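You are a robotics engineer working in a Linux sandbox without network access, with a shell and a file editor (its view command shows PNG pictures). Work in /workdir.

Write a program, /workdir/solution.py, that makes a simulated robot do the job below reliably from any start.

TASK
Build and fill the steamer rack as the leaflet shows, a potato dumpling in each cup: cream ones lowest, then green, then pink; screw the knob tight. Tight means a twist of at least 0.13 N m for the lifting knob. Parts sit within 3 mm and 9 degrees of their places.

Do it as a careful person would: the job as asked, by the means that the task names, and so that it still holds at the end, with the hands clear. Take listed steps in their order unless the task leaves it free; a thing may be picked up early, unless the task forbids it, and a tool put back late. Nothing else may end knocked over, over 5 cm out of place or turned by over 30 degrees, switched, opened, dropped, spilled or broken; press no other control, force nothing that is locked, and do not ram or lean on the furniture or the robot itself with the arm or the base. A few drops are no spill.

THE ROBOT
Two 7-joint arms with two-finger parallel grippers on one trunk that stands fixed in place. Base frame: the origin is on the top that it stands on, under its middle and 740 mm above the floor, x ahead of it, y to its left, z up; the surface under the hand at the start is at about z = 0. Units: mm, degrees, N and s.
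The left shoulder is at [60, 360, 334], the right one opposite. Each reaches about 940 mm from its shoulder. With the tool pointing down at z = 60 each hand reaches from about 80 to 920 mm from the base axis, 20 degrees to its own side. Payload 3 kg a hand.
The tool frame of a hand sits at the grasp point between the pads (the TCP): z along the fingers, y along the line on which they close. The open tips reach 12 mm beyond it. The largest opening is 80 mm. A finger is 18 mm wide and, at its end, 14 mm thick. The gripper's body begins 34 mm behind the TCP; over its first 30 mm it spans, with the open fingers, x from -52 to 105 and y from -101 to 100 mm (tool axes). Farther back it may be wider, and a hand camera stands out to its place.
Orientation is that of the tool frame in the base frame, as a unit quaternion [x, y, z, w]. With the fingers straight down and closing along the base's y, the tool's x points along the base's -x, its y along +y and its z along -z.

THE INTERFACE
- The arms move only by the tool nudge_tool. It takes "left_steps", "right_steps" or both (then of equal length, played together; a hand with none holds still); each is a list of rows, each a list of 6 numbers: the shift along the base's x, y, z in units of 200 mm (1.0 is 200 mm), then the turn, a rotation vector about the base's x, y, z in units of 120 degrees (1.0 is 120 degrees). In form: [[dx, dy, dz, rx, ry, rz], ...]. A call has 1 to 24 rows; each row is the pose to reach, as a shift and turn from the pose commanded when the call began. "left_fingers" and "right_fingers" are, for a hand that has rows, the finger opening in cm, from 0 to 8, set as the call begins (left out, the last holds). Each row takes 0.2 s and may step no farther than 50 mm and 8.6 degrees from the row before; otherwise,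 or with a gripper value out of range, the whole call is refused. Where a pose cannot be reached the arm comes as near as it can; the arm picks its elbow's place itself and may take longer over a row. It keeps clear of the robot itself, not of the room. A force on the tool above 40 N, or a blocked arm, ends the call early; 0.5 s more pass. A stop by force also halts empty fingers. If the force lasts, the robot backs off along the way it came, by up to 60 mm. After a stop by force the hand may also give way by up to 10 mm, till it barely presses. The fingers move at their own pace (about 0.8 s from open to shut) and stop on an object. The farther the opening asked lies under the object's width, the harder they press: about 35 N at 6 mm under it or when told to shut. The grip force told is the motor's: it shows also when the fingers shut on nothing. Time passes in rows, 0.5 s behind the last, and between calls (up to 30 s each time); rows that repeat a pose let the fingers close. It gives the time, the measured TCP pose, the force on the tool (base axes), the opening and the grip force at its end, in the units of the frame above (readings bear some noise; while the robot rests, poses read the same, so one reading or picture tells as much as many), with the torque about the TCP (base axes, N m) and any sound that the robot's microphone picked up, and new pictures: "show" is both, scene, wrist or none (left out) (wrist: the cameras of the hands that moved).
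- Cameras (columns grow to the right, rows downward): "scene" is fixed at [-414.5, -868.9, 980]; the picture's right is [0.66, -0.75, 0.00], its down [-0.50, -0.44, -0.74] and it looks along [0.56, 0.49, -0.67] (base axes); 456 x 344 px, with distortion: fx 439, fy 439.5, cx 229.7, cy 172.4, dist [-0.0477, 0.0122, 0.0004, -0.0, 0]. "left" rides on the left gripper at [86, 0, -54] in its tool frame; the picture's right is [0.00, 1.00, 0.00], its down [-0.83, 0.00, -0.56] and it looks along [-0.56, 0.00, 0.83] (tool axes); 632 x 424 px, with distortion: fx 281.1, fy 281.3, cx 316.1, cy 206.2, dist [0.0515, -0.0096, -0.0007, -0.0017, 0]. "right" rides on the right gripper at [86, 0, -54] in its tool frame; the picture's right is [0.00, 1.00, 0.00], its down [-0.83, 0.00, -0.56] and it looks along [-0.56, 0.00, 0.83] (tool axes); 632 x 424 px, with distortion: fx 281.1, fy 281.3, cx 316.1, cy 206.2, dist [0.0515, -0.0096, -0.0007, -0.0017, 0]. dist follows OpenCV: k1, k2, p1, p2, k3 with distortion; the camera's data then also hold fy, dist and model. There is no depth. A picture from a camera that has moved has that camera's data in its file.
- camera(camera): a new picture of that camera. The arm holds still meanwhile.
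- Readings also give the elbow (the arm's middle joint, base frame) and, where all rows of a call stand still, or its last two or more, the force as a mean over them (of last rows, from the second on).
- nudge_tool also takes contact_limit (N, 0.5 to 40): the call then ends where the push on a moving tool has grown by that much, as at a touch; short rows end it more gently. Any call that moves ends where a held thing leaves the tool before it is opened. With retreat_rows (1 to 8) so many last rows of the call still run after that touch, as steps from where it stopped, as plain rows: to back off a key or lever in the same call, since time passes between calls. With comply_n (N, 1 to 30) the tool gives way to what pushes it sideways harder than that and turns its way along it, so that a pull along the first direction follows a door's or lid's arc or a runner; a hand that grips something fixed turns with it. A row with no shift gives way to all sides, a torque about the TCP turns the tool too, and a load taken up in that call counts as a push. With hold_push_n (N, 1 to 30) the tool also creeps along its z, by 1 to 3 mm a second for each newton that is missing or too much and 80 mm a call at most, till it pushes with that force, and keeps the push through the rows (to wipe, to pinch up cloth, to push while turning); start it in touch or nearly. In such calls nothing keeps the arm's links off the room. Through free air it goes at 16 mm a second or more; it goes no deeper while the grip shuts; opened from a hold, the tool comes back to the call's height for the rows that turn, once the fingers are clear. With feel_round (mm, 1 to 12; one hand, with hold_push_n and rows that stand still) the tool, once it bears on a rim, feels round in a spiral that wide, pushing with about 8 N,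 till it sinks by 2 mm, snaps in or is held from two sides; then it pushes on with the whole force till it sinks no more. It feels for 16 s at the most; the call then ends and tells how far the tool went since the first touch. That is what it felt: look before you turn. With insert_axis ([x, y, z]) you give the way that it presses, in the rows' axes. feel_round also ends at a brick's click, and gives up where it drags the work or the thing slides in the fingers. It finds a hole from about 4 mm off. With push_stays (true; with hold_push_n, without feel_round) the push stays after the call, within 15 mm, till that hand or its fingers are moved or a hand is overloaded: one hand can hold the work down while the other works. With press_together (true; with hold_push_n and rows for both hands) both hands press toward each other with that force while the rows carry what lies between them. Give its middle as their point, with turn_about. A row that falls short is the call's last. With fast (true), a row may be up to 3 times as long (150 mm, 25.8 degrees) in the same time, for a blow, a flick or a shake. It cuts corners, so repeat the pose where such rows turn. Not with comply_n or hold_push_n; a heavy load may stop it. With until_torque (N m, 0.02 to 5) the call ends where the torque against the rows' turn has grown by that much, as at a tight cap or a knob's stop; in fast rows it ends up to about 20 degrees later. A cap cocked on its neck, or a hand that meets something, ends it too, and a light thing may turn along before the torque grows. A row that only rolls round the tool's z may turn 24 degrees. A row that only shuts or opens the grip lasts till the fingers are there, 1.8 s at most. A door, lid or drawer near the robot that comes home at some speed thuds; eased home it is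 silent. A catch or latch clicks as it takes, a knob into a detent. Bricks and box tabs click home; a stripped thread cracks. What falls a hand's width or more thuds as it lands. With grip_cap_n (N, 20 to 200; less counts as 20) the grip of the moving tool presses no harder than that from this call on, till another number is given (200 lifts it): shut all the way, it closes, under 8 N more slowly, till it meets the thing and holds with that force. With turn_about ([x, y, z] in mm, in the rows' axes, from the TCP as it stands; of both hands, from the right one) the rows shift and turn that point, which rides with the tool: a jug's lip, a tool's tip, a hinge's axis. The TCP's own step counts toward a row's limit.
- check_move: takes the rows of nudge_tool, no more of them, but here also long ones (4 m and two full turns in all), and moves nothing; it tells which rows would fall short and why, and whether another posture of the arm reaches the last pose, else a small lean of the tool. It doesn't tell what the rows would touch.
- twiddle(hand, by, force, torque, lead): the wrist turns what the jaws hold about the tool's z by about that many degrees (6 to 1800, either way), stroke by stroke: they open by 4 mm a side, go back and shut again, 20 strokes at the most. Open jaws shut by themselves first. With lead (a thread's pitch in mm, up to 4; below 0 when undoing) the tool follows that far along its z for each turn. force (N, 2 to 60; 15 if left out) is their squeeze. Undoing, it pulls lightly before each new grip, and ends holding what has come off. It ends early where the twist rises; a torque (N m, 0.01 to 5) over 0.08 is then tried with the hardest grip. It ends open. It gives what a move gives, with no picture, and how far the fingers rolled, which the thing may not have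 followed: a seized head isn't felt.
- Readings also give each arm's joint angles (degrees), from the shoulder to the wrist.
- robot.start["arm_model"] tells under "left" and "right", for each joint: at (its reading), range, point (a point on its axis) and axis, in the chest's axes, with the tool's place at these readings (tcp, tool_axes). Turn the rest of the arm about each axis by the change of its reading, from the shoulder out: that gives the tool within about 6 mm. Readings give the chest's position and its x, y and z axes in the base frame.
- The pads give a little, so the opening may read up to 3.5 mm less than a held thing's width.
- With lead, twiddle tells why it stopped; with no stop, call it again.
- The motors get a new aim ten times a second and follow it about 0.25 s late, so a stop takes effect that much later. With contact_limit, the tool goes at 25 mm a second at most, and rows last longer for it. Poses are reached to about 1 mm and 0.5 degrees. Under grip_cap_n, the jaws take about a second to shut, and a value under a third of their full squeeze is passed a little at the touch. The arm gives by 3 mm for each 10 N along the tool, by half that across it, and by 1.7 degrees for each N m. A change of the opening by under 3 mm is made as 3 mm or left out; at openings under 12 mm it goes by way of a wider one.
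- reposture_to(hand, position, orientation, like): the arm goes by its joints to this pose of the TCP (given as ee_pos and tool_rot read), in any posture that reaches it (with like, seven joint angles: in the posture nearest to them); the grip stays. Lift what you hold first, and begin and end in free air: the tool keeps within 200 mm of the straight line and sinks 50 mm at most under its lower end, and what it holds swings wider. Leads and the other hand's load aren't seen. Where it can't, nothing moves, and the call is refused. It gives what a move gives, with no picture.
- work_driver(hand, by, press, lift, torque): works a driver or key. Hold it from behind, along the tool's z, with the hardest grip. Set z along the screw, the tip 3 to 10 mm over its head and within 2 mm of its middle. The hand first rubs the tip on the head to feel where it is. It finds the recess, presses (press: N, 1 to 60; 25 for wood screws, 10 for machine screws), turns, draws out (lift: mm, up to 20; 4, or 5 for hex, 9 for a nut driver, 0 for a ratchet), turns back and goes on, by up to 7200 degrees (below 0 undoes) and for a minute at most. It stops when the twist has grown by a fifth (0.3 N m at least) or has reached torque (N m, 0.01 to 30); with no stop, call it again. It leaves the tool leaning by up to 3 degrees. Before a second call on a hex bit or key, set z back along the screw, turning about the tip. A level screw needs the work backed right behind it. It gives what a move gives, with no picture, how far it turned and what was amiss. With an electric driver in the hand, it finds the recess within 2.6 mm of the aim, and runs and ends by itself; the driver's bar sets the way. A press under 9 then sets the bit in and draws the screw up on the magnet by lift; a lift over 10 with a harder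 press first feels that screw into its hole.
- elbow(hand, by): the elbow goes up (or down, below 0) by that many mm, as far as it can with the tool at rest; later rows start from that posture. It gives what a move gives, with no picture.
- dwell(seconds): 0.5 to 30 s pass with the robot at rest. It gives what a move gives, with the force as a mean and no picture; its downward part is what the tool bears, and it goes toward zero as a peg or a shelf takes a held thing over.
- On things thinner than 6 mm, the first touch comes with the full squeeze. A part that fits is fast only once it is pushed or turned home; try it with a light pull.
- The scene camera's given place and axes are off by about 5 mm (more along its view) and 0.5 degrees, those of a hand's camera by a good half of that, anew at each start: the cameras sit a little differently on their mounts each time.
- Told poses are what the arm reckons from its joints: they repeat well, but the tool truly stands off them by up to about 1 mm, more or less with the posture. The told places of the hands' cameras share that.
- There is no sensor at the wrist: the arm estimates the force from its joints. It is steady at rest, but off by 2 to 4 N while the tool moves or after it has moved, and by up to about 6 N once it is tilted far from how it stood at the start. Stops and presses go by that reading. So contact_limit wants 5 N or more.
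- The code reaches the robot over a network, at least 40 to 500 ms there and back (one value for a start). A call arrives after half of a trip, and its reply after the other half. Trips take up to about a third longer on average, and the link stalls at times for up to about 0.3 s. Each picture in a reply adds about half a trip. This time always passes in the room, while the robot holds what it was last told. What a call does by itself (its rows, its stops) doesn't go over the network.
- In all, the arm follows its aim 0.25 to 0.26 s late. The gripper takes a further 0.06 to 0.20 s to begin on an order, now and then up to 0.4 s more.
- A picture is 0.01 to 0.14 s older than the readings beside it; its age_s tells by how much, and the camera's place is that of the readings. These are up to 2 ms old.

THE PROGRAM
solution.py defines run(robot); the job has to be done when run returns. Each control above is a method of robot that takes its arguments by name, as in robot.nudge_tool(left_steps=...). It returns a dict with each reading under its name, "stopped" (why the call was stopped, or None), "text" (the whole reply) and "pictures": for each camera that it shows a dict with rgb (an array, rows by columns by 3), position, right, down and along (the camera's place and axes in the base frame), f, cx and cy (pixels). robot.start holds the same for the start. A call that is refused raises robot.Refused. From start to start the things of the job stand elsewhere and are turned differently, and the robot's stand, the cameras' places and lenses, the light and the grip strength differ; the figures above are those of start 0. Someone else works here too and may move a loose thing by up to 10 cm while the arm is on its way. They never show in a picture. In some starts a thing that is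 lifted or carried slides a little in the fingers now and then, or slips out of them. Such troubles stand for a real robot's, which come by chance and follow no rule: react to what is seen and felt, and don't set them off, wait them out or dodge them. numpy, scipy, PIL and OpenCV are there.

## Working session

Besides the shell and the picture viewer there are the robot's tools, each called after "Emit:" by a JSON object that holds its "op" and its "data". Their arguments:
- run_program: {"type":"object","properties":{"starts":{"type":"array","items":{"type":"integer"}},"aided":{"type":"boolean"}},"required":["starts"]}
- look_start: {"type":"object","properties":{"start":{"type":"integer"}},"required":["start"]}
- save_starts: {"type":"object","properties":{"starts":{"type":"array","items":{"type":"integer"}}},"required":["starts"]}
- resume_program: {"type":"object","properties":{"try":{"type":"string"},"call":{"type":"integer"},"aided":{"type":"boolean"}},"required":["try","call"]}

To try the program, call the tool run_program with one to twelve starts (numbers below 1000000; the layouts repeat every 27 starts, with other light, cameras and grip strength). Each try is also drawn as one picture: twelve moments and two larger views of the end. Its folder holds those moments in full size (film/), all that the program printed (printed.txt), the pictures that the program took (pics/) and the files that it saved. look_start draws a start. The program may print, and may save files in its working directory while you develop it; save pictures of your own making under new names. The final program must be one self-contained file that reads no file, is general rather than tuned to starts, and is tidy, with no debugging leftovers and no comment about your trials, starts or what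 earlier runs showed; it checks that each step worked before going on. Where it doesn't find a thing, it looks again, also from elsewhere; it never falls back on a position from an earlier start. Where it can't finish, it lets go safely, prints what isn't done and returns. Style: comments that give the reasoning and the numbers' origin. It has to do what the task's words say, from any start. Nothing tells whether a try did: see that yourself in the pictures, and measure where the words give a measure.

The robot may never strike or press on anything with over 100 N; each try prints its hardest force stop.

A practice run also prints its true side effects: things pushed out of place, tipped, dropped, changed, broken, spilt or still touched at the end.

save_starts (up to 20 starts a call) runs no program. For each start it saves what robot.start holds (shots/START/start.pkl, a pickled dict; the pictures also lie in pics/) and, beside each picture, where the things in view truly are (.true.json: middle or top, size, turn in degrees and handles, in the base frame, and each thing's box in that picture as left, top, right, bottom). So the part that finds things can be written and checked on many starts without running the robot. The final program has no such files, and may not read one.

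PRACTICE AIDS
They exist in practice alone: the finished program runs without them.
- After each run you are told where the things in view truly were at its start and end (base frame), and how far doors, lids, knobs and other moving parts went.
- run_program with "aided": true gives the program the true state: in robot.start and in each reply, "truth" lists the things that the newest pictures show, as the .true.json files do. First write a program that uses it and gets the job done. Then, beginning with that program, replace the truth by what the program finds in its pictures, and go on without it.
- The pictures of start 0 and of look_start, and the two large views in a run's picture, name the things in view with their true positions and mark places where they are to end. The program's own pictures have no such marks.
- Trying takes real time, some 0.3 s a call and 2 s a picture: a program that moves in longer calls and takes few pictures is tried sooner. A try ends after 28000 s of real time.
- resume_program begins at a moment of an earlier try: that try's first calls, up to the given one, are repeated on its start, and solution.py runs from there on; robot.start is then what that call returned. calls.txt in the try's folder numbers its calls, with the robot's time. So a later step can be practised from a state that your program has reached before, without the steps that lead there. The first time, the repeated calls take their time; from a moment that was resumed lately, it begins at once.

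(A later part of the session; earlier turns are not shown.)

```bash
cd /workdir; cat src/30_find.py
```

```text
# ---------------------------------------------------------------- finding things
# Tints counted from the table's blue: steel has a warmth of 0.15 to 0.4, wood and
# dumplings over 0.5. Greenness is about -0.04 for wood, 0 for steel, 0.09 for cream,
# 0.47 for green and -0.43 for pink dumplings.

def on_table(point):
    """Whether this lies ahead of the robot's bases and between the side walls."""
    return 60 < point[0] < 720 and -780 < point[1] < 420


def not_table(view, table):
    """1 where a pixel shows anything but the table; NaN behind the fingers."""
    warmth = view.tints(table)[..., 0]
    glare = view.log.min(2) > np.log(235)
    return np.where(view.free > 0, (warmth > 0.1) | glare, np.nan).astype(np.float32)


def ring_mean(image, inner, outer):
    """Mean of the known pixels in a ring round each pixel, and the share that is known."""
    r = np.hypot(*(np.indices((2 * int(outer) + 3,) * 2) - int(outer) - 1))
    kernel = ((r >= inner) & (r <= outer)).astype(np.float32)
    kernel /= kernel.sum()
    known = cv2.filter2D(np.isfinite(image).astype(np.float32), -1, kernel,
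                         borderType=cv2.BORDER_CONSTANT)
    total = cv2.filter2D(np.nan_to_num(image), -1, kernel, borderType=cv2.BORDER_CONSTANT)
    return total / np.maximum(known, 1e-3), known


def peaks(score, least, spacing):
    """Rows and columns of the local maxima over `least`, the best first."""
    score = np.nan_to_num(score, nan=-9).astype(np.float32)
    tops = np.argwhere((score >= cv2.dilate(score, np.ones((5, 5)))) & (score > least))
    kept = []
    for top in sorted(tops, key=lambda t: -score[tuple(t)]):
        if all(np.hypot(*(top - k)) > spacing for k in kept):
            kept.append(top)
    return [tuple(k) for k in kept]


def vertex(before, at, after):
    """Where the parabola through three samples peaks, from the middle one."""
    return np.clip((before - after) / np.minimum(2 * (before - 2 * at + after), -1e-9), -1, 1)


def below_camera(view, z):
    """Middle and half width of the square at height z that the picture covers best."""
    middle = view.on_level(view.K[:2, 2], z)[0]
    return middle, min(1.1 * np.linalg.norm(middle - view.eye), 480)


def edge_points(view, image, points, normals, reach):
    """Slides each point along its normal to where the image rises most steeply.
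    Returns the moved points of those that met an edge."""
    steps = np.linspace(-reach, reach, 41)
    line = points[:, None] + steps[:, None] * normals[:, None]
    values = cv2.GaussianBlur(look_up(image, view.project(line)), (7, 1), 1.2)
    rise = np.nan_to_num(np.gradient(values, axis=1))
    rows, k = np.arange(len(points)), rise[:, 1:-1].argmax(1) + 1
    best = rise[rows, k]
    shift = steps[k] + vertex(rise[rows, k - 1], best, rise[rows, k + 1]) * reach / 20
    met = view.sees(line).all(1) & (best > 0.3 * np.median(best)) & (abs(shift) < 0.9 * reach)
    return (points + shift[:, None] * normals)[met], met


def fit_circle(view, image, centre, radius, reach):
    """The level circle near the given one across which the image rises outwards:
    its centre, its radius and the share of its outline that agrees."""
    normals = ring(1, 0, 72)
    centre, share = np.array(centre, float), 0.0
    for span in (reach, reach * 0.6):
        found, _ = edge_points(view, image, centre + radius * normals, normals, span)
        if len(found) < 18:
            return centre, radius, 0.0
        fit = least_squares(lambda x: np.hypot(*(found[:, :2] - x[:2]).T) - x[2],
                            [*centre[:2], radius], loss="cauchy", f_scale=reach / 12)
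        centre[:2], radius = fit.x[:2], fit.x[2]
        share = np.sum(abs(fit.fun) < reach / 5) / len(normals)
    return centre, radius, share


def find_discs(view, table, kinds, least=0.62):
    """Discs against the table's blue. `kinds` maps a name to the radius and height of its
    rim; the result lists (name, centre), the clearest first."""
    step, found = 1.5, []
    steel = not_table(view, table) * (view.tints(table)[..., 0] < 0.55)
    for name, (radius, z) in kinds.items():
        flat, points = view.flat(steel, *below_camera(view, z), step)
        inner, known = ring_mean(flat, (radius - 5) / step, radius / step)
        outer, _ = ring_mean(flat, (radius + 2.5) / step, (radius + 7) / step)
        score = np.where(known > 0.7, inner - outer, 0)
        found += [(score[k], name, points[k]) for k in peaks(score, least, 60 / step)]
    kept = []
    for _, name, centre in sorted(found, key=lambda disc: -disc[0]):
        if all(apart(centre, other) > 50 for _, other in kept):
            kept.append((name, centre))
    return kept


def colour_masks(tints):
    warmth, green = tints[..., 0], tints[..., 1]
    return {"cream": (warmth > 0.48) & (green > 0.025) & (green < 0.22),
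            "green": (warmth > 0.4) & (green > 0.22), "pink": (warmth > 0.4) & (green < -0.22)}


def colour_shows(view, tints, middle, colour):
    """Whether a dumpling of this colour fills the place round this point."""
    return colour_masks(look_up(tints, view.project(middle + ring(10, 0, 12))))[colour].mean() > 0.6


def find_dumplings(view, table, support=None):
    """Colour and middle of the underside of each dumpling. Unless `support` tells the height
    that they lie on, it is the table's where that shows round them, and else the board's."""
    tints, solid, found = view.tints(table), not_table(view, table), []
    for colour, mask in colour_masks(tints).items():
        mask = cv2.morphologyEx((mask & (view.free > 0)).astype(np.uint8), cv2.MORPH_OPEN,
                                disc_kernel(7))
        depth = cv2.distanceTransform(mask, cv2.DIST_L2, 5)
        for row, column in peaks(depth, 5, 10):
            z = support
            if z is None:
                around = [column, row] + ring(1.45 * depth[row, column], 0, 36)[:, :2]
                z = 0.0 if np.sum(look_up(solid, around) < 0.5) > 14 else BOARD_TOP
            guess = view.on_level([column, row], z + DUMPLING_H / 2)[0]
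            radius = depth[row, column] * np.linalg.norm(guess - view.eye) / view.K[0, 0]
            if (10 < radius < 30 and on_table(guess)
                    and all(apart(guess, other) > 15 for _, other in found)):
                middle = fit_dumpling(view, tints, guess, colour)
                if (middle is not None and all(apart(middle, other) > 15 for _, other in found)
                        and view.frames(middle + ring(1.3 * DUMPLING_R, 0, 8))):
                    found.append((colour, at_height(middle, z)))
    return found


def fit_dumpling(view, tints, guess, colour):
    """The middle of a dumpling of this colour near the guess and at its height, or None.
    Stretched in z it is a ball, which the rays through its outline touch."""
    stretch, middle = np.array([1, 1, 2 * DUMPLING_R / DUMPLING_H]), guess

    def misses(x, rays):
        to_middle = (at_height(x, guess[2]) - view.eye) * stretch
        return np.linalg.norm(np.cross(rays, to_middle), axis=1) - x[2]

    for reach in (9.0, 5.0, 3.5):
        core = np.median(look_up(tints, view.project(middle + ring(7, 0, 12)), 0), axis=0)
        # Neither shade nor a neighbour's reflection has quite the colour of its core.
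        unlike = cv2.magnitude(tints[..., 0] - float(core[0]), 3 * (tints[..., 1] - float(core[1])))
        across = np.linalg.svd([(middle - view.eye) * stretch])[2][1:]
        normals = ring(1, 0, 48)[:, :2] @ across / stretch
        outline, _ = edge_points(view, unlike, middle + (DUMPLING_R - 0.5) * normals, normals, reach)
        if len(outline) < 10 or not colour_masks(core)[colour]:
            return None
        rays = (outline - view.eye) * stretch
        fit = least_squares(misses, [*middle[:2], DUMPLING_R], loss="cauchy", f_scale=reach / 7,
                            args=[rays / np.linalg.norm(rays, axis=1, keepdims=True)])
        middle = at_height(fit.x, guess[2])
    beyond = look_up(unlike, view.project(middle + 1.2 * (outline - middle)))
    is_round = np.sum((abs(fit.fun) < 1.3) & (beyond > 0.17)) > max(0.55 * len(outline), 11)
    return middle if is_round and 0.8 < fit.x[2] / DUMPLING_R < 1.15 else None


def find_tubes(view, middle, half):
    """Centres of tube ends that face up in this level square: a dark bore in a bright ring."""
    grey, points = view.flat(np.where(view.free > 0, view.grey, np.nan), middle, half, 1.0)
    bore, known = ring_mean(grey, 0, 4.5)
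    smooth = blur(grey, 0.8)
    rim = np.sort([np.roll(smooth, np.round(d[:2]).astype(int), (0, 1))
                   for d in ring(9.3, 0, 16)], axis=0)[1]
    found = []
    for k in peaks(np.where(known > 0.95, rim - bore, 0), 0.4, 15):
        centre, radius, share = fit_circle(view, view.light, points[k], TUBE_BORE, 3.0)
        if share > 0.7 and abs(radius - TUBE_BORE) < 1.3:
            found.append(centre)
    return found


def fit_tube(view, top):
    """Middle of a standing tube's upper end within 6 mm of this point, or None."""
    end, clearness = fit_rings(view, top, (TUBE_BORE, TUBE_R), 6)
    bore, wall = (look_up(view.grey, view.project(end + ring(r, 0, 24))) for r in (4.5, 9.4))
    say('   rings', end - top, clearness, np.percentile(wall, 20) - np.median(bore))
    if clearness < 1.5 or np.percentile(wall, 20) - np.median(bore) < 0.2:
        return None
    return view.on_level(view.project(end), top[2])[0]


def tube_shows(view, top, way):
    """Whether the post passes through a tube's end at this point. Seen from the side `way`,
    square to a face of the post, the bore shows as a dark gap right and left of it."""
    contrasts = []
    for side in heading(way + np.array([90, -90])):
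        grey = look_up(view.grey, view.project(top + np.arange(4.5, 11.1, 0.25)[:, None] * side))
        contrasts.append(grey[-11:].max() - grey[:12].min())
    say('   contrasts', np.array(contrasts), way)
    return min(contrasts) > 0.45


def find_knobs(view, table):
    """Centres of the tops of black, knob-sized lumps with the bare table round them."""
    step = 1.5
    square = (*below_camera(view, KNOB_H - 5), step)
    grey, points = view.flat(np.where(view.free > 0, view.grey, np.nan), *square)
    solid, _ = view.flat(not_table(view, table), *square)
    warmth, _ = view.flat(view.tints(table)[..., 0], *square)
    core, known = ring_mean(grey, 0, 13 / step)
    spread = np.sqrt(abs(ring_mean(grey ** 2, 0, 13 / step)[0] - core ** 2))
    around, known_around = ring_mean(grey, 26 / step, 32 / step)
    likely = ((known > 0.95) & (known_around > 0.5) & (spread < 0.3)
              & (ring_mean(solid, 26 / step, 32 / step)[0] < 0.5)
              & (ring_mean(solid, 0, 13 / step)[0] > 0.6)
              & (ring_mean(warmth, 0, 13 / step)[0] < 0.45))
    found = []
    for k in peaks(np.where(likely, around - core, 0), 0.45, 30 / step):
        centre, radius, share = fit_circle(view, view.grey, at_height(points[k], KNOB_H - 1),
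                                           KNOB_R, 7.0)
        if share > 0.5 and abs(radius - KNOB_R) < 3:
            found.append(centre)
    return found


def fit_neck(view, guess):
    """Middle of the knob's underside, from the arc of its round, black neck that faces
    a slanting camera; or None."""
    normals = heading(bearing(view.eye - guess) + np.linspace(-32, 32, 17))
    found, _ = edge_points(view, view.grey, guess + NECK_R * normals, normals, 6.0)
    if len(found) < 11:
        return None
    fit = least_squares(lambda x: np.hypot(*(found[:, :2] - x).T) - NECK_R, guess[:2],
                        loss="cauchy", f_scale=0.2)
    middle = at_height(fit.x, guess[2])
    inside, outside = (np.median(look_up(view.grey, view.project(middle + r * normals)))
                       for r in (NECK_R - 2, NECK_R + 3))
    return middle if np.median(abs(fit.fun)) < 0.3 and outside - inside > 0.25 else None


def knob_gap(view, post):
    """How far the knob stands above its seat, or None if there is none on the stud. Seen from
    the side, its black head overhangs the neck and stands out against the bright lid."""
    offsets = np.outer([1, -1], np.linspace(13, 15, 5)).reshape(-1, 1)
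    seated = at_height(post, KNOB_SEAT + 7.5) + offsets * heading(bearing(view.eye - post) + 90)
    found, _ = edge_points(view, view.grey, seated + 3 * UP, np.tile(-UP, (10, 1)), 10.0)
    if len(found) < 8:
        return None
    above, below = (np.median(look_up(view.grey, view.project(found + dz * UP))) for dz in (4, -4))
    say('   gap', found[:, 2] - seated[0, 2], below - above)
    return found[:, 2].mean() - seated[0, 2] if below - above > 0.5 else None


def find_leaflet(views, table):
    """Middle, backward direction and half width of the leaflet's lower edge, or None.
    It is the first long stretch of paper that is met on the way out from the robot."""
    step, middle = 3.0, np.array([500.0, -200.0, 0.0])
    flats = [view.flat(not_table(view, table), middle, 480, step) for view in views]
    votes, points = np.array([flat for flat, _ in flats]), flats[0][1]
    paper = np.nansum(votes, 0) > 0.99 * np.isfinite(votes).sum(0)
    unseen = np.isnan(votes).all(0)
    # No part is as much as 200 mm long.
    wide = cv2.morphologyEx((paper | unseen).astype(np.uint8), cv2.MORPH_OPEN,
                            np.ones((9, int(200 / step))), borderValue=0) & paper
    wide[points[..., 0] < middle[0]] = 0
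    columns = np.flatnonzero(wide.any(0))
    edge = points[wide.argmax(0)[columns], columns]
    best = None
    for angle in np.arange(-30, 30.1, 0.5) if len(edge) else ():
        depth = edge @ heading(angle)
        agree = abs(depth - depth[:, None]) < 4
        on_line = agree[agree.sum(1).argmax()]
        if best is None or on_line.sum() > len(best[1]):
            best = heading(angle), edge[on_line]
    if best is None or len(best[1]) < 120 / step:
        return None
    # Its ends are where the table shows again behind that line.
    back, edge = best
    along, inside = np.arange(-600, 600, 5.0), edge[len(edge) // 2]
    probes = inside + 25 * back + along[:, None] * np.cross(UP, back)
    bare = np.any([look_up(not_table(view, table), view.project(probes)) < 0.5 for view in views], 0)
    ends = along[bare & (along < 0)].max(initial=-600), along[bare & (along > 0)].min(initial=600)
    return inside + np.mean(ends) * np.cross(UP, back), back, np.ptp(ends) / 2


CUPS = CUP_AT * heading(np.arange(4) * 90.0 + 45)
CUP_DOTS = np.vstack([[0, 0, 0], ring(8.0, 0, 4), ring(15.2, 0, 12)])
TRAY_DOTS = (CUPS[:, None] + CUP_DOTS).reshape(-1, 3) + DOT_Z * UP


def find_dots(view, origin, axes):
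    """The perforations round a tray's guessed pose, as points in the plane of its dots."""
    step = 0.4
    grey, points = view.flat(view.grey, origin + axes[:, 2] * DOT_Z, 100, step, axes)
    smooth = blur(grey, 1.0 / step)
    xx, yy, xy = (cv2.Sobel(smooth, -1, *order, scale=0.25 / step ** 2)
                  for order in ((2, 0), (0, 2), (1, 1)))
    # A dot curves up in every direction; an edge or a groove does not.
    dip = np.nan_to_num((xx + yy) / 2 - np.hypot((xx - yy) / 2, xy))
    top = (dip >= cv2.dilate(dip, np.ones((9, 9)))) & (dip > 0.03)
    i, j = np.nonzero(top[1:-1, 1:-1])
    i, j = i + 1, j + 1
    bowl = np.nan_to_num(xx + yy)
    di = vertex(bowl[i - 1, j], bowl[i, j], bowl[i + 1, j])
    dj = vertex(bowl[i, j - 1], bowl[i, j], bowl[i, j + 1])
    dots = points[i, j] + step * (di[:, None] * axes[:, 0] + dj[:, None] * axes[:, 1])
    return dots[view.sees(dots)] if len(dots) else dots


def cup_centres(dots):
    """The dots that have four others evenly round them and a ring of more beyond."""
    if len(dots) < 17:
        return np.zeros((0, 3))
    distance, index = cKDTree(dots).query(dots, 17)
    inner = distance[:, 1:5].mean(1)
    lopsided = np.linalg.norm(dots[index[:, 1:5]].mean(1) - dots, axis=1)
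    outer = (abs(distance[:, 5:] / inner[:, None] - 1.9) < 0.25).sum(1)
    return dots[(abs(inner - 8) < 2) & (lopsided < 0.7) & (outer >= 8)
                & (np.ptp(distance[:, 1:5], axis=1) < 2)]


class TrayFit:
    """A tray's pose (the middle of its underside and its axes) from its perforations."""

    def __init__(self, origin, axes):
        self.origin, self.axes = np.array(origin, float), axes
        self.model = self.pixels = np.zeros((0, 3))

    @property
    def yaw(self):
        return bearing(self.axes[:, 0])

    @property
    def tilt(self):
        return np.degrees(np.arccos(min(self.axes[2, 2], 1.0)))

    def solve(self, view, model, pixels, level=False):
        def placed(x):
            return self.origin + x[:3], turned(x[3:]) @ self.axes

        def misses(x):
            origin, axes = placed(x)
            stay = x[[2, 3, 4]] * (3.0 if level else 0.02)
            return np.r_[(view.project(model @ axes.T + origin) - pixels).ravel(), stay]

        self.origin, self.axes = placed(least_squares(misses, np.zeros(6), loss="soft_l1",
                                                      f_scale=0.5).x)

    def refine(self, view, level=False):
        """From a pose that is right within 3 mm; tells how many dots agree."""
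        for tolerance in (3.2, 1.5, 0.7):
            dots = find_dots(view, self.origin, self.axes)
            if len(dots) < 10:
                return 0
            distance, index = cKDTree(dots).query(TRAY_DOTS @ self.axes.T + self.origin)
            near = distance < tolerance
            if near.sum() < 10:
                return 0
            self.model, self.pixels = TRAY_DOTS[near], view.project(dots[index[near]])
            self.solve(view, self.model, self.pixels, level)
            # The 17 dots of one cup are too close together to tell the tilt.
            level = near.sum() < 22
        return len(self.model)


def fit_tray(view, origin, axes, least=24):
    """The tray within some 20 mm and 20 degrees of tilt of this pose, or None.
    One empty cup has to show whole, and at least so many dots in all."""
    dots = find_dots(view, origin, axes)
    likely = [centre for centre in cup_centres(dots)
              if abs(np.hypot(*((centre - origin) @ axes)[:2]) - CUP_AT) < 24][:5]
    # A dot near a cup's rim may pass for a cup's middle, so fewer of them are tried too.
    for centres in (np.array(some) for count in (4, 3, 2, 1) for some in combinations(likely, count)):
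        # A cup's four inner dots lie along the tray's axes; the tray looks the same every 90 degrees.
        inner = dots[cKDTree(dots).query(centres, 5)[1][:, 1:]] - centres[:, None]
        turn = spin(np.angle(np.exp(4j * np.radians(bearing(inner @ axes))).sum(), deg=True) / 4)
        which = cKDTree(CUPS @ turn.T).query((centres - origin) @ axes)[1]
        if len(set(which)) < len(which):
            continue
        model = CUPS[which] + DOT_Z * UP
        tray = TrayFit(np.mean(centres - model @ (axes @ turn).T, axis=0), axes @ turn)
        if len(centres) > 1:
            tray.solve(view, model, view.project(centres))
        if tray.refine(view, level=len(centres) < 2) >= least:
            return tray
    return None


def fit_cup(view, middle, yaw):
    """A cup's middle, known within 3.5 mm, from the few dots that show beside a held dumpling;
    the given one if they are too few."""
    model = middle + CUP_DOTS @ spin(yaw).T + DOT_Z * UP
    shifts = (find_dots(view, middle, np.eye(3))[:, None] - model).reshape(-1, 3)
    shifts = shifts[np.linalg.norm(shifts, axis=1) < 3.5]
    agree = max(np.linalg.norm(shifts[:, None] - shifts, axis=2) < 0.6, key=np.sum, default=[])
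    say('   low dots', np.sum(agree), shifts[agree].mean(0) if np.sum(agree) else None)
    return middle + shifts[agree].mean(0) if np.sum(agree) >= 3 else middle


def calibrate(views, trays, mount):
    """The camera's mount that makes several views of one tray on the table agree."""
    first = trays[0]
    quarters = [np.round((t.yaw - first.yaw) / 90) * 90 for t in trays]

    def misses(x):
        out = []
        for k, (view, tray) in enumerate(zip(views, trays)):
            # The arm's own pose is good to some 0.3 mm and 0.05 degrees from view to view.
            slack = x[10 + 6 * k:16 + 6 * k]
            view.remount(x[:6] + slack)
            points = tray.model @ spin(x[9] + quarters[k]).T + x[6:9]
            out += [(view.project(points) - tray.pixels).ravel() / 0.2,
                    slack / [0.3, 0.3, 0.3, 0.05, 0.05, 0.05]]
        return np.concatenate(out + [[x[8] / 0.5]])

    start = np.r_[mount, first.origin[:2], 0, first.yaw, np.zeros(6 * len(views))]
    fit = least_squares(misses, start, loss="soft_l1")
    for view in views:
        view.remount(fit.x[:6])
    return fit.x[:6], np.abs(fit.x[10:].reshape(-1, 6)[:, :3]).max()


def fit_square(views, centre, outlines, play):
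    """Centre and yaw of concentric level squares, given as (half side, height), whose edges
    show best within `play` of this point; and how much they stand out from other yaws."""
    step, half = 0.1, 12.0
    sides = np.repeat(np.arange(4) * 90.0, 9)
    along = np.tile(np.linspace(-0.85, 0.85, 9), 4)[:, None]
    slopes = [(size, np.dstack(np.gradient(blur(np.nan_to_num(
        view.flat(view.light, at_height(centre, z), half, step)[0]), 2.0))))
              for size, z in outlines for view in views]

    def strength(shifts, yaw):
        normals, total = heading(yaw + sides)[:, :2], 0
        for size, slope in slopes:
            edge = size * (normals + along * heading(yaw + sides + 90)[:, :2])
            at = (shifts[:, None] + edge + half) / step
            across = (look_up(slope, at[..., ::-1], 0) * normals).sum(-1)
            rooted = np.sign(across) * np.sqrt(abs(across))
            total = total + abs(rooted.reshape(len(shifts), 4, -1).mean(2)).sum(1)
        return total

    grid = np.stack(np.meshgrid(*[np.linspace(-1, 1, 9)] * 2), -1).reshape(-1, 2)
    shift, yaws, typical = np.zeros(2), np.arange(0, 90, 2.0), None
    for span in (play, play / 4):
        scores = np.array([strength(shift + span * grid, yaw) for yaw in yaws])
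        turn, place = np.unravel_index(scores.argmax(), scores.shape)
        shift, yaw = shift + span * grid[place], yaws[turn]
        typical, yaws = typical or np.median(scores.max(1)), yaw + np.arange(-3, 3.1, 0.2)
    return centre + at_height(shift, 0), yaw, scores.max() / typical


def fit_rings(view, centre, radii, play):
    """Centre of concentric level circles whose edges show best within `play` of this point,
    whatever lies behind them; and how much they stand out. Their size tells their height."""
    step = max(radii) / 80
    half = 1.2 * max(radii) + play
    flat = blur(np.nan_to_num(view.flat(view.log, centre, half, step)[0]), 1.5)
    slopes, normals = np.gradient(flat, axis=(0, 1)), ring(1, 0, 60)[:, :2]

    def strength(shifts, size):
        total = 0
        for radius in radii:
            at = (shifts[:, None] + size * radius * normals + half)[..., ::-1] / step
            across = sum(look_up(slopes[k], at, 0) * normals[:, k, None] for k in (0, 1))
            total = total + np.sqrt(np.linalg.norm(across, axis=2)).mean(1)
        return total

    grid = np.stack(np.meshgrid(*[np.linspace(-1, 1, 21)] * 2), -1).reshape(-1, 2)
    shift, size, typical = np.zeros(2), 1.0, None
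    for span, growth in ((play, 0.08), (play / 8, 0.02)):
        sizes = size + growth * np.linspace(-1, 1, 11)
        scores = np.array([strength(shift + span * grid, s) for s in sizes])
        which, place = np.unravel_index(scores.argmax(), scores.shape)
        shift, size, typical = shift + span * grid[place], sizes[which], typical or np.median(scores)
    return view.eye + (centre + at_height(shift, 0) - view.eye) / size, scores.max() / typical


def fit_hole(view, centre):
    """Centre and yaw of the dark square hole near this point of a hub's top, or None."""
    grey, points = view.flat(view.grey, centre, 26, 0.4)
    inner, outer = ring_mean(grey, 0, 5 / 0.4)[0], ring_mean(grey, 8.5 / 0.4, 11.5 / 0.4)[0]
    for k in peaks(outer - inner, 0.3, 20)[:2]:
        place, yaw, clearness = fit_square([view], points[k], [(HOLE_HALF, centre[2])], 2.4)
        if clearness > 1.15:
            return place, yaw
    return None


def find_studs(view, guess, reach):
    """Where the stud's face may be, within reach of the guess: a light disc in a dark chamfer."""
    step = 0.2
    grey, points = view.flat(view.grey, at_height(guess, POST_TOP), reach + 3, step)
    face, known = ring_mean(grey, 0, 1.5 / step)
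    smooth = blur(grey, 1.0)
    chamfer = np.sort([np.roll(smooth, np.round(d[:2] / step).astype(int), (0, 1))
                       for d in ring(2.45, 0, 16)], axis=0)[10]
    found = []
    for k in peaks(np.where(known > 0.95, face - chamfer, 0), 0.03, 3 / step)[:8]:
        centre, radius, share = fit_circle(view, -view.light, points[k], STUD_FACE_R, 0.9)
        if share > 0.5 and abs(radius - STUD_FACE_R) < 0.4 and apart(centre, guess) < reach:
            found.append(centre)
    return found


def post_edges(yaw, lowest):
    """The edges of the post's top as pairs of ends. The square's chamfer is 1.4 mm wide and
    2.5 mm high; long edges come in halves, since what lies behind them may change."""
    squares = [ring(half * np.sqrt(2), z, 4) @ spin(yaw + 45).T for half, z in (
        (POST_HALF, lowest), (POST_HALF, POST_SHOULDER - 1), (POST_HALF - 1.4, POST_SHOULDER + 1.5))]
    long = [squares[:2]] + [(square, np.roll(square, 1, 0)) for square in squares[1:]]
    halves = [(end, (a + b) / 2) for a, b in long for end in (a, b)]
    face = ring(STUD_FACE_R, POST_TOP, 8)
    return np.vstack([np.stack(pair, 1)
                      for pair in halves + [squares[1:], (face, np.roll(face, 1, 0))]])


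def post_strength(view, centres, yaws, lowest):
    """For each yaw and centre, how well the post's edges show."""
    du, dv = np.gradient(blur(view.log, 1.0), axis=(1, 0))
    scores = []
    for yaw in yaws:
        edges = post_edges(yaw, lowest)
        middles, eye = edges.mean(1), view.eye - centres.mean(0)
        sight = (middles + np.linspace(0.02, 0.5, 49)[:, None, None] * (eye - middles)) @ spin(yaw)
        x, y, z = np.moveaxis(abs(sight), 2, 0)
        hidden = (((np.maximum(x, y) < POST_HALF - 0.2) & (z < POST_SHOULDER - 1))
                  | ((np.hypot(x, y) < 3.3) & (z < POST_TOP - 1))).any(0)
        a, b = np.moveaxis(view.project(centres[:, None, None] + edges[~hidden]), 2, 0)
        way = (b - a) / np.linalg.norm(b - a, axis=2, keepdims=True)
        across = np.mean([look_up(du, uv, 0) * way[..., 1:] - look_up(dv, uv, 0) * way[..., :1]
                          for uv in np.linspace(a, b, 11)[1::2]], axis=0)
        scores.append(np.sqrt(np.linalg.norm(across, axis=2)).mean(1))
    return np.array(scores)


def fit_post(views, guess, seat):
    """Place and yaw of the post within 8 mm of the guess, from views of its top from several
    sides, or None. Only the true post is seen in the same place from two of them."""
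    centre, yaws = at_height(guess, 0), np.arange(0, 90, 5.0)
    for span, count in ((8.0, 33), (0.5, 11)):
        steps = np.linspace(-span, span, count)
        centres = centre + np.stack(np.meshgrid(steps, steps, [0]), -1).reshape(-1, 3)
        scores = np.array([post_strength(view, centres, yaws, max(seat + 2, 140)) for view in views])
        turn, place = np.unravel_index(scores.sum(0).argmax(), scores.shape[1:])
        centre, yaw = centres[place], yaws[turn]
        alone = np.linalg.norm(centres[scores[:, turn].argmax(1)] - centre, axis=1)
        if np.sum(alone < 0.8) < 2:
            return None
        yaws = yaw + np.arange(-3, 3.1, 0.5)
    # The long, clear edges that face a camera give the truest yaw.
    along = np.linspace(-3.6, 3.6, 15)
    for _ in range(2):
        slants = []
        for view, side in product(views, yaw + np.arange(4) * 90):
            if abs(wrap(bearing(view.eye - centre) - side)) < 68:
                edge = (at_height(centre, POST_SHOULDER - 1) + (POST_HALF - 0.1) * heading(side)
                        + along[:, None] * heading(side + 90))
                found, met = edge_points(view, -view.light, edge, heading(np.full(15, side)), 0.9)
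                if met.sum() > 11:
                    slants.append(-np.polyfit(along[met], (found - centre) @ heading(side), 1)[0])
        yaw += np.degrees(np.median(slants)) if slants else 0
    return centre, yaw
```

```bash
cd /workdir; cat src/40_room.py src/50_hand.py src/60_parts.py
```

```text
# ---------------------------------------------------------------- the arm in the room

def finger_boxes(opening):
    """Both fingers as boxes (low and high corner) in the tool's frame: tip, slant, root."""
    boxes = []
    for x, y0, y1, z0, z1 in ((9, 0, 15, -7, 12), (10, 8, 21, -16, -7), (10.5, 11, 27, -36, -16)):
        for side in (1, -1):
            ys = sorted([side * (opening / 2 + y0), side * (opening / 2 + y1)])
            boxes.append([[-x, ys[0], z0], [x, ys[1], z1]])
    return np.array(boxes, float)


def box_corners(low, high):
    return np.where(np.indices((2, 2, 2)).reshape(3, -1).T, high, low)


def prism(outline, y0, y1, step):
    """Points on the mantle of a prism along the tool's y with this outline in x and z."""
    corners = np.array(outline, float)
    rim = np.vstack([np.linspace(a, b, int(np.linalg.norm(b - a) / step) + 1, endpoint=False)
                     for a, b in zip(corners, np.roll(corners, -1, 0))])
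    return np.array([[x, y, z] for x, z in rim
                     for y in np.linspace(y0, y1, int((y1 - y0) / step) + 2)])


# The hand's body in the tool's frame, measured in pictures of it.
HAND_BODY = np.vstack([
    prism([(23, -34), (32, -60), (32, -75), (-32, -75), (-32, -60), (-23, -34)], -101, 101, 7),
    prism([(33, -85), (33, -160), (-33, -160), (-33, -85)], -95, 95, 12),
    prism([(-25, -44), (-25, -84), (-52, -84), (-52, -44)], -16, 16, 7),
    prism([(73, -63), (91.5, -50), (104.5, -69), (86, -82)], -13, 13, 6),
    prism([(31, -84), (73, -66), (80, -76), (31, -94)], -6, 6, 7),
    *[ring(46, z, 36) for z in range(-107, -170, -10)]])


def hand_points(opening):
    fingers = [prism([(low[0], low[2]), (high[0], low[2]), (high[0], high[2]), (low[0], high[2])],
                     low[1], high[1], 6.5) for low, high in finger_boxes(opening)]
    return np.vstack(fingers + [HAND_BODY])


SHOULDER = np.array([60.0, -360.0, 334.0])
LAST_JOINT = np.radians(np.arange(-204, 115, 4.0))


def posture(poses):
    """For each pose: degrees left to the nearest joint limit, the elbow, the wrist, and the
    wrist's axis towards the forearm's side piece.

    The links' lengths and the limits are those of robot.start["arm_model"]. For each angle
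    of the last joint the rest follows in closed form; the arm likes its elbow high."""
    def dot(a, b):
        return (a * b).sum(-1)

    x, y, z = (axes_of(poses)[:, None, :, k] for k in range(3))
    crank = np.sin(LAST_JOINT)[:, None] * y - np.cos(LAST_JOINT)[:, None] * x
    wrist = poses[:, None, :3] - 207 * z - 88 * crank
    span = wrist - SHOULDER
    a, b = 316 * 384 - 82.5 ** 2, 82.5 * (316 + 384)
    with np.errstate(invalid="ignore"):
        q4 = np.arctan2(b, a) + np.arccos((dot(span, span) - 316 ** 2 - 384 ** 2 - 2 * 82.5 ** 2)
                                          / (2 * np.hypot(a, b)))
        along = 316 * np.cos(q4) + 82.5 * np.sin(q4) + 384
        aside = 82.5 * np.cos(q4) - 316 * np.sin(q4) - 82.5
        q6 = (np.arctan2(dot(span, crank), dot(span, z)) % (2 * np.pi)
              - np.arccos(along / np.hypot(dot(span, z), dot(span, crank))))
        forearm = np.cos(q6)[..., None] * z + np.sin(q6)[..., None] * crank
        offset = (span - along[..., None] * forearm) / aside[..., None]
        q2 = np.arccos(np.cos(q4) * forearm[..., 2] - np.sin(q4) * offset[..., 2])
        q5 = np.arccos(np.clip(dot(np.cross(forearm, offset), np.cross(crank, z)), -1, 1))
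    q2, q4, q5, q6 = np.degrees([q2, q4, q5, q6])
    slack = np.nan_to_num(np.min([99 - q2, 174 - q4, 164 - q5, q6 + 33, 179 - q6], 0), nan=-90)
    elbow = np.nan_to_num(wrist - 384 * forearm + 82.5 * offset)
    rows, best = np.arange(len(poses)), (elbow[..., 2] + 40 * np.minimum(slack, 6)).argmax(1)
    # A limit that is only avoided by swinging the elbow far down counts as reached.
    sunk = elbow[..., 2].max(1) - elbow[rows, best, 2]
    spare = np.minimum(slack[rows, best], (110 - sunk) / 10)
    # The last joint's range, as a yaw from the direction in which the arm reaches.
    turn = poses[:, 3] - bearing(poses[:, :3] - SHOULDER)
    return (np.min([spare, turn + 115, 195 - turn], 0), elbow[rows, best], wrist[rows, best],
            np.cross(crank, z)[rows, best])


class Room:
    """What the arm has to miss: upright columns (x, y, radius, top) and the leaning leaflet.
    As nothing overhangs, a pose that is clear can be reached and left straight from above."""

    def __init__(self, columns, leaflet, shunned=()):
        # The bases of both arms, and the foot and the pole of the mast between them.
        robot = [[60, -360, 85, 400], [60, 360, 95, 700], [0, 0, 85, 125], [-10, 0, 30, 900]]
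        self.columns = np.array([*robot, *columns], float)
        self.leaflet, self.shunned = leaflet, shunned

    def gap(self, points, enough, own_base=True):
        """Each point's distance from the nearest obstacle but the table, up to `enough`."""
        gap = np.full(len(points), float(enough))
        low, high = points.min(0) - enough, points.max(0) + enough
        for x, y, radius, top in self.columns[0 if own_base else 1:]:
            if top > low[2] and low[0] - radius < x < high[0] + radius \
                    and low[1] - radius < y < high[1] + radius:
                side, over = np.hypot(points[:, 0] - x, points[:, 1] - y) - radius, points[:, 2] - top
                gap = np.minimum(gap, np.where((side > 0) & (over > 0), np.hypot(side, over),
                                               np.maximum(side, over)))
        if self.leaflet is not None:
            # It leans back by 30 degrees or more and is under 300 mm high.
            middle, back, half = self.leaflet
            behind, along = (points - middle) @ back, (points - middle) @ np.cross(UP, back)
            gap = np.minimum(gap, np.max([0.5 * points[:, 2] - 0.87 * behind, abs(along) - half,
                                          points[:, 2] - 300], 0))
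        return gap

    def clearance(self, poses, points, enough=12.0):
        """For each pose, the least gap of these points of the tool's frame and of the forearm;
        far below zero where the arm does not reach."""
        out = np.full(len(poses), -99.0)
        if not len(poses):
            return out
        spare, elbows, wrists, sides = posture(poses)
        for k in np.flatnonzero(spare > 0.5):
            axes = axes_of(poses[k])
            # Wrist and forearm as balls of 62 mm; the side piece stands out to 130 mm.
            neck = poses[k, :3] - np.outer([190, 230], axes[:, 2])
            forearm = np.linspace(wrists[k], elbows[k], 9)[:5]
            links = np.vstack([neck, forearm, forearm + 35 * sides[k], forearm + 70 * sides[k]])
            # Where the wrist is sideways is less sure than where the hand is, so its gap counts less.
            arm = (self.gap(links, 62 + 4 * enough, own_base=False).min() - 62) / 4
            out[k] = min(arm, links[:, 2].min() - 62,
                         self.gap(points @ axes.T + poses[k, :3], enough).min())
        return out


YAWS = np.arange(-170, 270, 5.0)


def poses_for(point, held, yaws, pitch):
    """The poses at these yaws that bring the tool frame's point `held` to `point`."""
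    poses = np.array([pose(point, yaw, pitch) for yaw in yaws])
    poses[:, :3] -= axes_of(poses) @ held
    return poses


def best_of(poses, room, points, rise, enough=12.0):
    """The pose with the widest margin, and that margin: the lesser of the clearance in mm and
    the degrees that the joints have to spare, there and up to `rise` above it."""
    spare = np.min([posture(lifted(poses, dz))[0] for dz in np.linspace(0, rise, 4)], 0)
    clearance = np.full(len(poses), -99.0)
    clearance[spare > 0] = room.clearance(poses[spare > 0], points, enough)
    margin = np.minimum(clearance, spare)
    # A pose like one that has failed is tried again only where nothing else will do.
    for failed in room.shunned:
        alike = (abs(poses - failed) < [20, 20, 70, 18, 8, 20]).all(1)
        margin[alike] = np.minimum(margin[alike], 2.1 + margin[alike] / 100)
    turn = poses[:, 3] - bearing(poses[:, :3] - SHOULDER)
    best = np.argmax(margin + (clearance + spare) / 8 - abs(turn - 30) / 150)
    return poses[best], margin[best]
# ---------------------------------------------------------------- moving the hand

NO_LOAD = np.zeros((0, 3))
# A pose high above everything, and the joint angles with which the arm stands there at ease.
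HOME, HOME_JOINTS = pose([450, -330, 400], 20, -20), [5, -10, 0, 130, 0, 80, 0]


def steps_along(waypoints, stride):
    """Poses after the first waypoint, at most `stride` mm and 8 degrees apart."""
    steps = []
    for a, b in zip(waypoints, waypoints[1:]):
        count = max(np.linalg.norm((b - a)[:3]) / stride, np.linalg.norm((b - a)[3:]) / 8)
        steps.extend(np.linspace(a, b, int(np.ceil(count)) + 1)[1:])
    return np.array(steps or waypoints[-1:])


def rows_for(start, poses):
    """The poses as rows of nudge_tool."""
    turns = Rotation.from_matrix(axes_of(poses) @ axes_of(start).T).as_rotvec(degrees=True)
    # Past half a revolution the turn goes on, and does not swing round the other way.
    for before, turn in zip(turns, turns[1:]):
        if np.linalg.norm(turn - before) > 180:
            turn *= 1 - 360 / np.linalg.norm(turn)
    return np.hstack([(poses[:, :3] - start[:3]) / 200, turns / 120]).tolist()


class Hand:
    """One of the hands: its moves, its grip and its camera."""

    def __init__(self, robot, side):
        self.robot, self.side = robot, side
        self.pose = np.zeros(6)
        self.note(robot.start)
        # The camera's place and rotation vector in the tool's frame; calibration corrects them.
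        picture, to_tool = robot.start["pictures"][side], axes_of(self.pose).T
        axes = to_tool @ np.column_stack([picture["right"], picture["down"], picture["along"]])
        self.mount = np.r_[to_tool @ (picture["position"] - self.pose[:3]),
                           Rotation.from_matrix(axes).as_rotvec(degrees=True)]

    def note(self, reply):
        """Takes in the readings of a reply."""
        axes = Rotation.from_quat(reply[self.side + "_tool_rot"]).as_matrix()
        self.pose = pose_from(reply[self.side + "_ee_pos"], axes, self.pose[3])
        self.opening, self.grip = reply[self.side + "_width"], reply[self.side + "_grasp_force"]
        self.force = np.array(reply[self.side + "_wrist_force"])
        self.elbow, self.joints = reply[self.side + "_elbow"], reply[self.side + "_joint angles"]
        return reply

    def nudge(self, poses, opening=None, **options):
        """One call through these poses; tells why it was stopped, if it was."""
        rows = {self.side + "_steps": rows_for(self.pose, np.array(poses))}
        if opening is not None:
            rows[self.side + "_fingers"] = float(np.clip(opening / 10, 0, 8))
        reply = self.note(self.robot.nudge_tool(**rows, **options))
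        return reply["stopped"] or ("the arm touched something" if "leant" in reply["text"] else None)

    def follow(self, waypoints, stride=45.0, **options):
        """Goes through the waypoints and comes to rest; tells why it was stopped, if it was."""
        steps = steps_along([self.pose, *waypoints], stride)
        steps = np.vstack([steps, steps[-1], steps[-1]])
        # Twenty rows keep the turn of a call under half a revolution.
        for part in np.array_split(steps, int(np.ceil(len(steps) / 20))):
            stopped = self.nudge(part, **options)
            if stopped:
                return stopped
            if np.linalg.norm((part[-1] - self.pose)[:3]) > 6 or abs(part[-1] - self.pose)[3:].max() > 4:
                return "out of reach"
        return None

    def go(self, *waypoints, **options):
        stopped = self.follow(waypoints, **options)
        if stopped:
            raise Trouble(f"a move was cut short: {stopped}")

    def shift(self, offsets, **options):
        """One call of plain shifts. Turns by tenths of a degree would only wind up the
        friction in the wrist, so fine moves leave them out."""
        return self.nudge([self.pose + np.r_[offset, 0, 0, 0] for offset in offsets], **options)

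    def point(self, held):
        """Where this point of the tool's frame is now."""
        return self.pose[:3] + axes_of(self.pose) @ held

    def centre(self, held, goal, within):
        """Brings a point of the tool's frame to the goal. The joints stick and slip by
        up to a millimetre, so this takes some tries."""
        for _ in range(8):
            miss = goal - self.point(held)
            if np.hypot(*miss[:2]) < within and abs(miss[2]) < 1.0:
                break
            self.shift([0.8 * miss] * 3)

    def feel_down(self, depth, limit=6.0, stride=2.0):
        """Goes slowly down by up to `depth`; tells whether it met something."""
        count = min(int(abs(depth) / stride) + 1, 23)
        stopped = self.shift(np.outer(np.minimum(np.arange(1, count + 2), count), -UP * depth / count),
                             contact_limit=limit)
        if stopped and "force" not in stopped and "held" not in stopped:
            raise Trouble(f"a move was cut short: {stopped}")
        return bool(stopped)

    def steady_grip(self):
        """The grip force once the fingers have settled; a single reading scatters by 0.4 N."""
        self.robot.dwell(seconds=0.5)
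        return np.mean([self.note(self.robot.dwell(seconds=0.5))[self.side + "_grasp_force"]
                        for _ in range(4)])

    def fingers(self, opening):
        self.nudge([self.pose] * 3, opening=opening)

    def look(self):
        picture = self.robot.camera(camera=self.side)["pictures"][self.side]
        return View(picture, self.pose, self.mount, self.opening)

    def in_sight(self, distance):
        """The point of the tool's frame that lies this far ahead of the camera."""
        return self.mount[:3] + distance * turned(self.mount[3:])[:, 2]

    def aimed_at(self, point, distance, yaw, pitch):
        """The pose whose camera has this point in the middle of its picture."""
        return poses_for(point, self.in_sight(distance), [yaw], pitch)[0]

    def reaches(self, waypoints):
        """Whether the arm, as it stands, can follow the waypoints without meeting itself."""
        steps = steps_along([self.pose, *waypoints], 20)
        steps = steps[np.unique(np.linspace(0, len(steps) - 1, 24).round().astype(int))]
        reply = self.robot.check_move(**{self.side + "_steps": rows_for(self.pose, steps)})
        return "fall short" not in reply["text"]

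    def raise_elbow(self):
        """The elbow tends to sink sideways, which takes the wrist off the planned way."""
        if posture(self.pose[None])[1][0, 2] - self.elbow[2] > 7:
            self.note(self.robot.elbow(hand=self.side, by=300))

    def unwind(self, room):
        """The first and third joints can wind up against each other till one meets its limit."""
        if abs(self.joints[2]) > 35:
            self.travel(HOME, room)
            self.note(self.robot.reposture_to(
                hand=self.side, position=HOME[:3].tolist(), like=HOME_JOINTS,
                orientation=Rotation.from_matrix(axes_of(HOME)).as_quat().tolist()))

    def ways_to(self, goal, room, load, margin, spare):
        """Ways to the goal, the lowest first, that keep the hand and its load `margin` clear of
        everything and the joints `spare` degrees off their limits, but for the first stretch
        straight up and the last one straight down."""
        points = np.vstack([hand_points(self.opening), load])

        def is_clear(poses):
            # Above 42 mm they also miss a loose thing that has been moved unseen.
            lowest = poses[:, 2] + (axes_of(poses)[:, 2] @ points.T).min(1)
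            clear = (lowest >= 42) & (posture(poses)[0] >= spare)
            clear[clear] = room.clearance(poses[clear], points, margin + 1) >= margin
            return clear

        def clear_above(q):
            poses = (lifted(q, dz) for dz in range(0, 300, 10))
            return next((above for above in poses if is_clear(above[None])[0]), None)

        def raised(q, z, out):
            return pose(at_height(q, z) + out * heading(bearing(q[:3] - SHOULDER)), *q[3:])

        first, last = clear_above(self.pose), clear_above(goal)
        if first is None or last is None:
            return
        # A bulge keeps the elbow off its limits: outward near the shoulder, inward far from it.
        bulges = [(0, 0, 0)] + [(a * size, size, b * size) for size in (70, -70, 140, -140)
                                for a, b in ((0, 0), (1, 0), (0, 1))]
        for top, outs in product(np.arange(max(first[2], last[2]), 520, 30), bulges):
            way = [first, *(raised(q, top, out)
                            for q, out in zip((first, (first + last) / 2, last), outs)), last]
            steps = steps_along(way, 20)
            if is_clear(steps[::4]).all() and is_clear(steps).all():
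                yield way

    def travel(self, goal, room, load=NO_LOAD, onward=0.0):
        """Goes to the goal by a way that also lets it go `onward` straight down from there."""
        self.raise_elbow()
        for margin, spare in ((15, 5), (10, 3), (6, 0.6), (3, 0.6)):
            for way in islice(self.ways_to(goal, room, load, margin, spare), 6):
                if self.reaches(way + [lifted(goal, -onward)]):
                    for leg in (way, [goal]) if way[-1][2] > goal[2] else (way,):
                        self.go(*leg, stride=28.0 if len(load) else 45.0)
                        self.raise_elbow()
                    return
        raise Trouble("there is no clear way")
# ---------------------------------------------------------------- what is where

# Each kind of thing as columns: radius and height.
SHAPES = {"tray": [(TRAY_R, CUP_TOP), (HUB_R, HUB_TOP)], "lid": [(LID_R, PLATE), (HUB_R, LID_TOP)],
          "tube": [(TUBE_R, TUBE_H)], "knob": [(KNOB_R, KNOB_H)],
          **{colour: [(DUMPLING_R, 22), (17, 26), (11, DUMPLING_H)] for colour in COLOURS}}


class Thing:
    """A loose part: its kind, the middle of its underside and its yaw."""

    def __init__(self, kind, at, yaw=0.0):
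        self.kind, self.at, self.yaw = kind, at, yaw

    @property
    def on_tray(self):
        return self.at[2] > BOARD_TOP

    def columns(self):
        return [[*self.at[:2], radius, self.at[2] + top] for radius, top in SHAPES[self.kind]]


class Rack:
    """The foot and what sits on its post."""

    def __init__(self):
        self.post, self.yaw = None, 0.0
        self.parts = []
        # The top tray: its turn from the post's yaw and which of its cups are filled.
        self.twist, self.filled = 0.0, set()
        self.tight = False

    @property
    def seat(self):
        """The height at which the next part comes to rest."""
        return COLLAR_TOP + sum(SHAPES[kind][-1][1] for kind in self.parts)

    @property
    def floor(self):
        """The height of the top tray's underside."""
        return COLLAR_TOP + STOREY * (self.parts.count("tray") - 1)

    @property
    def colour(self):
        """The colour that belongs on the top tray."""
        return COLOURS[self.parts.count("tray") - 1]

    @property
    def next(self):
        """The kind of thing that the leaflet asks for next; None when all is done."""
        if self.parts[-1:] == ["tube"] and len(self.filled) < 4:
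            return self.colour
        return None if self.tight else (STACK + ["twist"])[len(self.parts)]

    @property
    def rims(self):
        """Radius and height of the disc that is the rack's outline from above, and of the
        next one, which may be on already."""
        rims = {"top": (TRAY_R, self.floor + PLATE) if self.parts else (FOOT_R, FOOT_RIM)}
        return {**rims, "next": (TRAY_R, self.seat + PLATE)} if self.next == "tray" else rims

    def lacks(self, kind):
        """How many things of this kind have yet to go onto the rack."""
        if kind not in COLOURS:
            return STACK.count(kind) - self.parts.count(kind)
        ahead = COLOURS.index(kind) + 1 - self.parts.count("tray")
        return 4 - len(self.filled) if ahead == 0 else 4 * (ahead > 0)

    def stands_well(self, leeway):
        """Whether all four cups can be filled. A cup that points at the shoulder cannot, so
        a face of the post has to; and nearer than 340 mm the elbow is at its end."""
        return (abs(apart(self.post, SHOULDER) - 380) < 40 * leeway
                and abs(wrap(self.yaw - bearing(self.post - SHOULDER), 90)) < 10 * leeway)

    def cups(self):
        return at_height(self.post, self.floor) + CUPS @ spin(self.yaw + self.twist).T

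    def move_to(self, post, yaw):
        self.post, self.yaw = post, self.yaw + wrap(yaw - self.yaw, 90)

    def columns(self, rims=True):
        middle = list(self.post[:2])
        corners = self.post + ring(POST_HALF, 0, 4) @ spin(self.yaw + 45).T
        columns = [middle + [3, POST_TOP], middle + [POST_HALF, POST_SHOULDER + 1],
                   middle + [HUB_R, self.seat], middle + [FOOT_R, FOOT_RIM + 6],
                   *[[*corner[:2], 2.1, POST_SHOULDER + 1] for corner in corners]]
        if self.parts:
            columns.append(middle + [TRAY_R, self.floor + (CUP_TOP if rims else PLATE)])
            for cup in self.cups()[sorted(self.filled)]:
                columns += Thing(COLOURS[0], cup + (PLATE + 1) * UP).columns()
        if "lid" in self.parts:
            columns.append(middle + [LID_R, LID_RIM])
        if "knob" in self.parts:
            columns.append(middle + [KNOB_R, POST_TOP + KNOB_H])
        return columns


class Hold:
    """How a part sits in the hand: the middle of its underside and its axes in the tool's frame."""

    def __init__(self, thing, tcp, tool_axes, at, axes):
        self.thing = thing
        self.at, self.axes = tool_axes.T @ (at - tcp), tool_axes.T @ axes

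    @property
    def middle(self):
        return self.at + self.axes[:, 2] * SHAPES[self.thing.kind][-1][1] / 2

    def seen_from(self, view):
        """The part's place and axes in the room when this picture was taken."""
        return view.tcp + view.tool_axes @ self.at, view.tool_axes @ self.axes

    def carry(self, point, part_yaw, yaw_near):
        """The hand's pose that has the part level at this point and yaw."""
        axes = spin(part_yaw) @ self.axes.T
        return pose_from(point - axes @ self.at, axes, yaw_near)

    def poses(self, point, part_yaws):
        """All such poses, also those that differ by a full turn of the wrist."""
        poses = np.array([self.carry(point, part_yaw, near) for part_yaw in part_yaws
                          for near in (0, 110)])
        return np.unique(poses.round(3), axis=0)

    def points(self):
        rings = [ring(share * radius, z, int(share * radius) + 4) for share in (0.2, 0.6, 1)
                 for radius, top in SHAPES[self.thing.kind] for z in (0, top)]
        return np.vstack(rings) @ self.axes.T + self.at


def name_of(kind):
    return kind + " dumpling" if kind in COLOURS else kind.replace("twist", "knob's tightening")
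```

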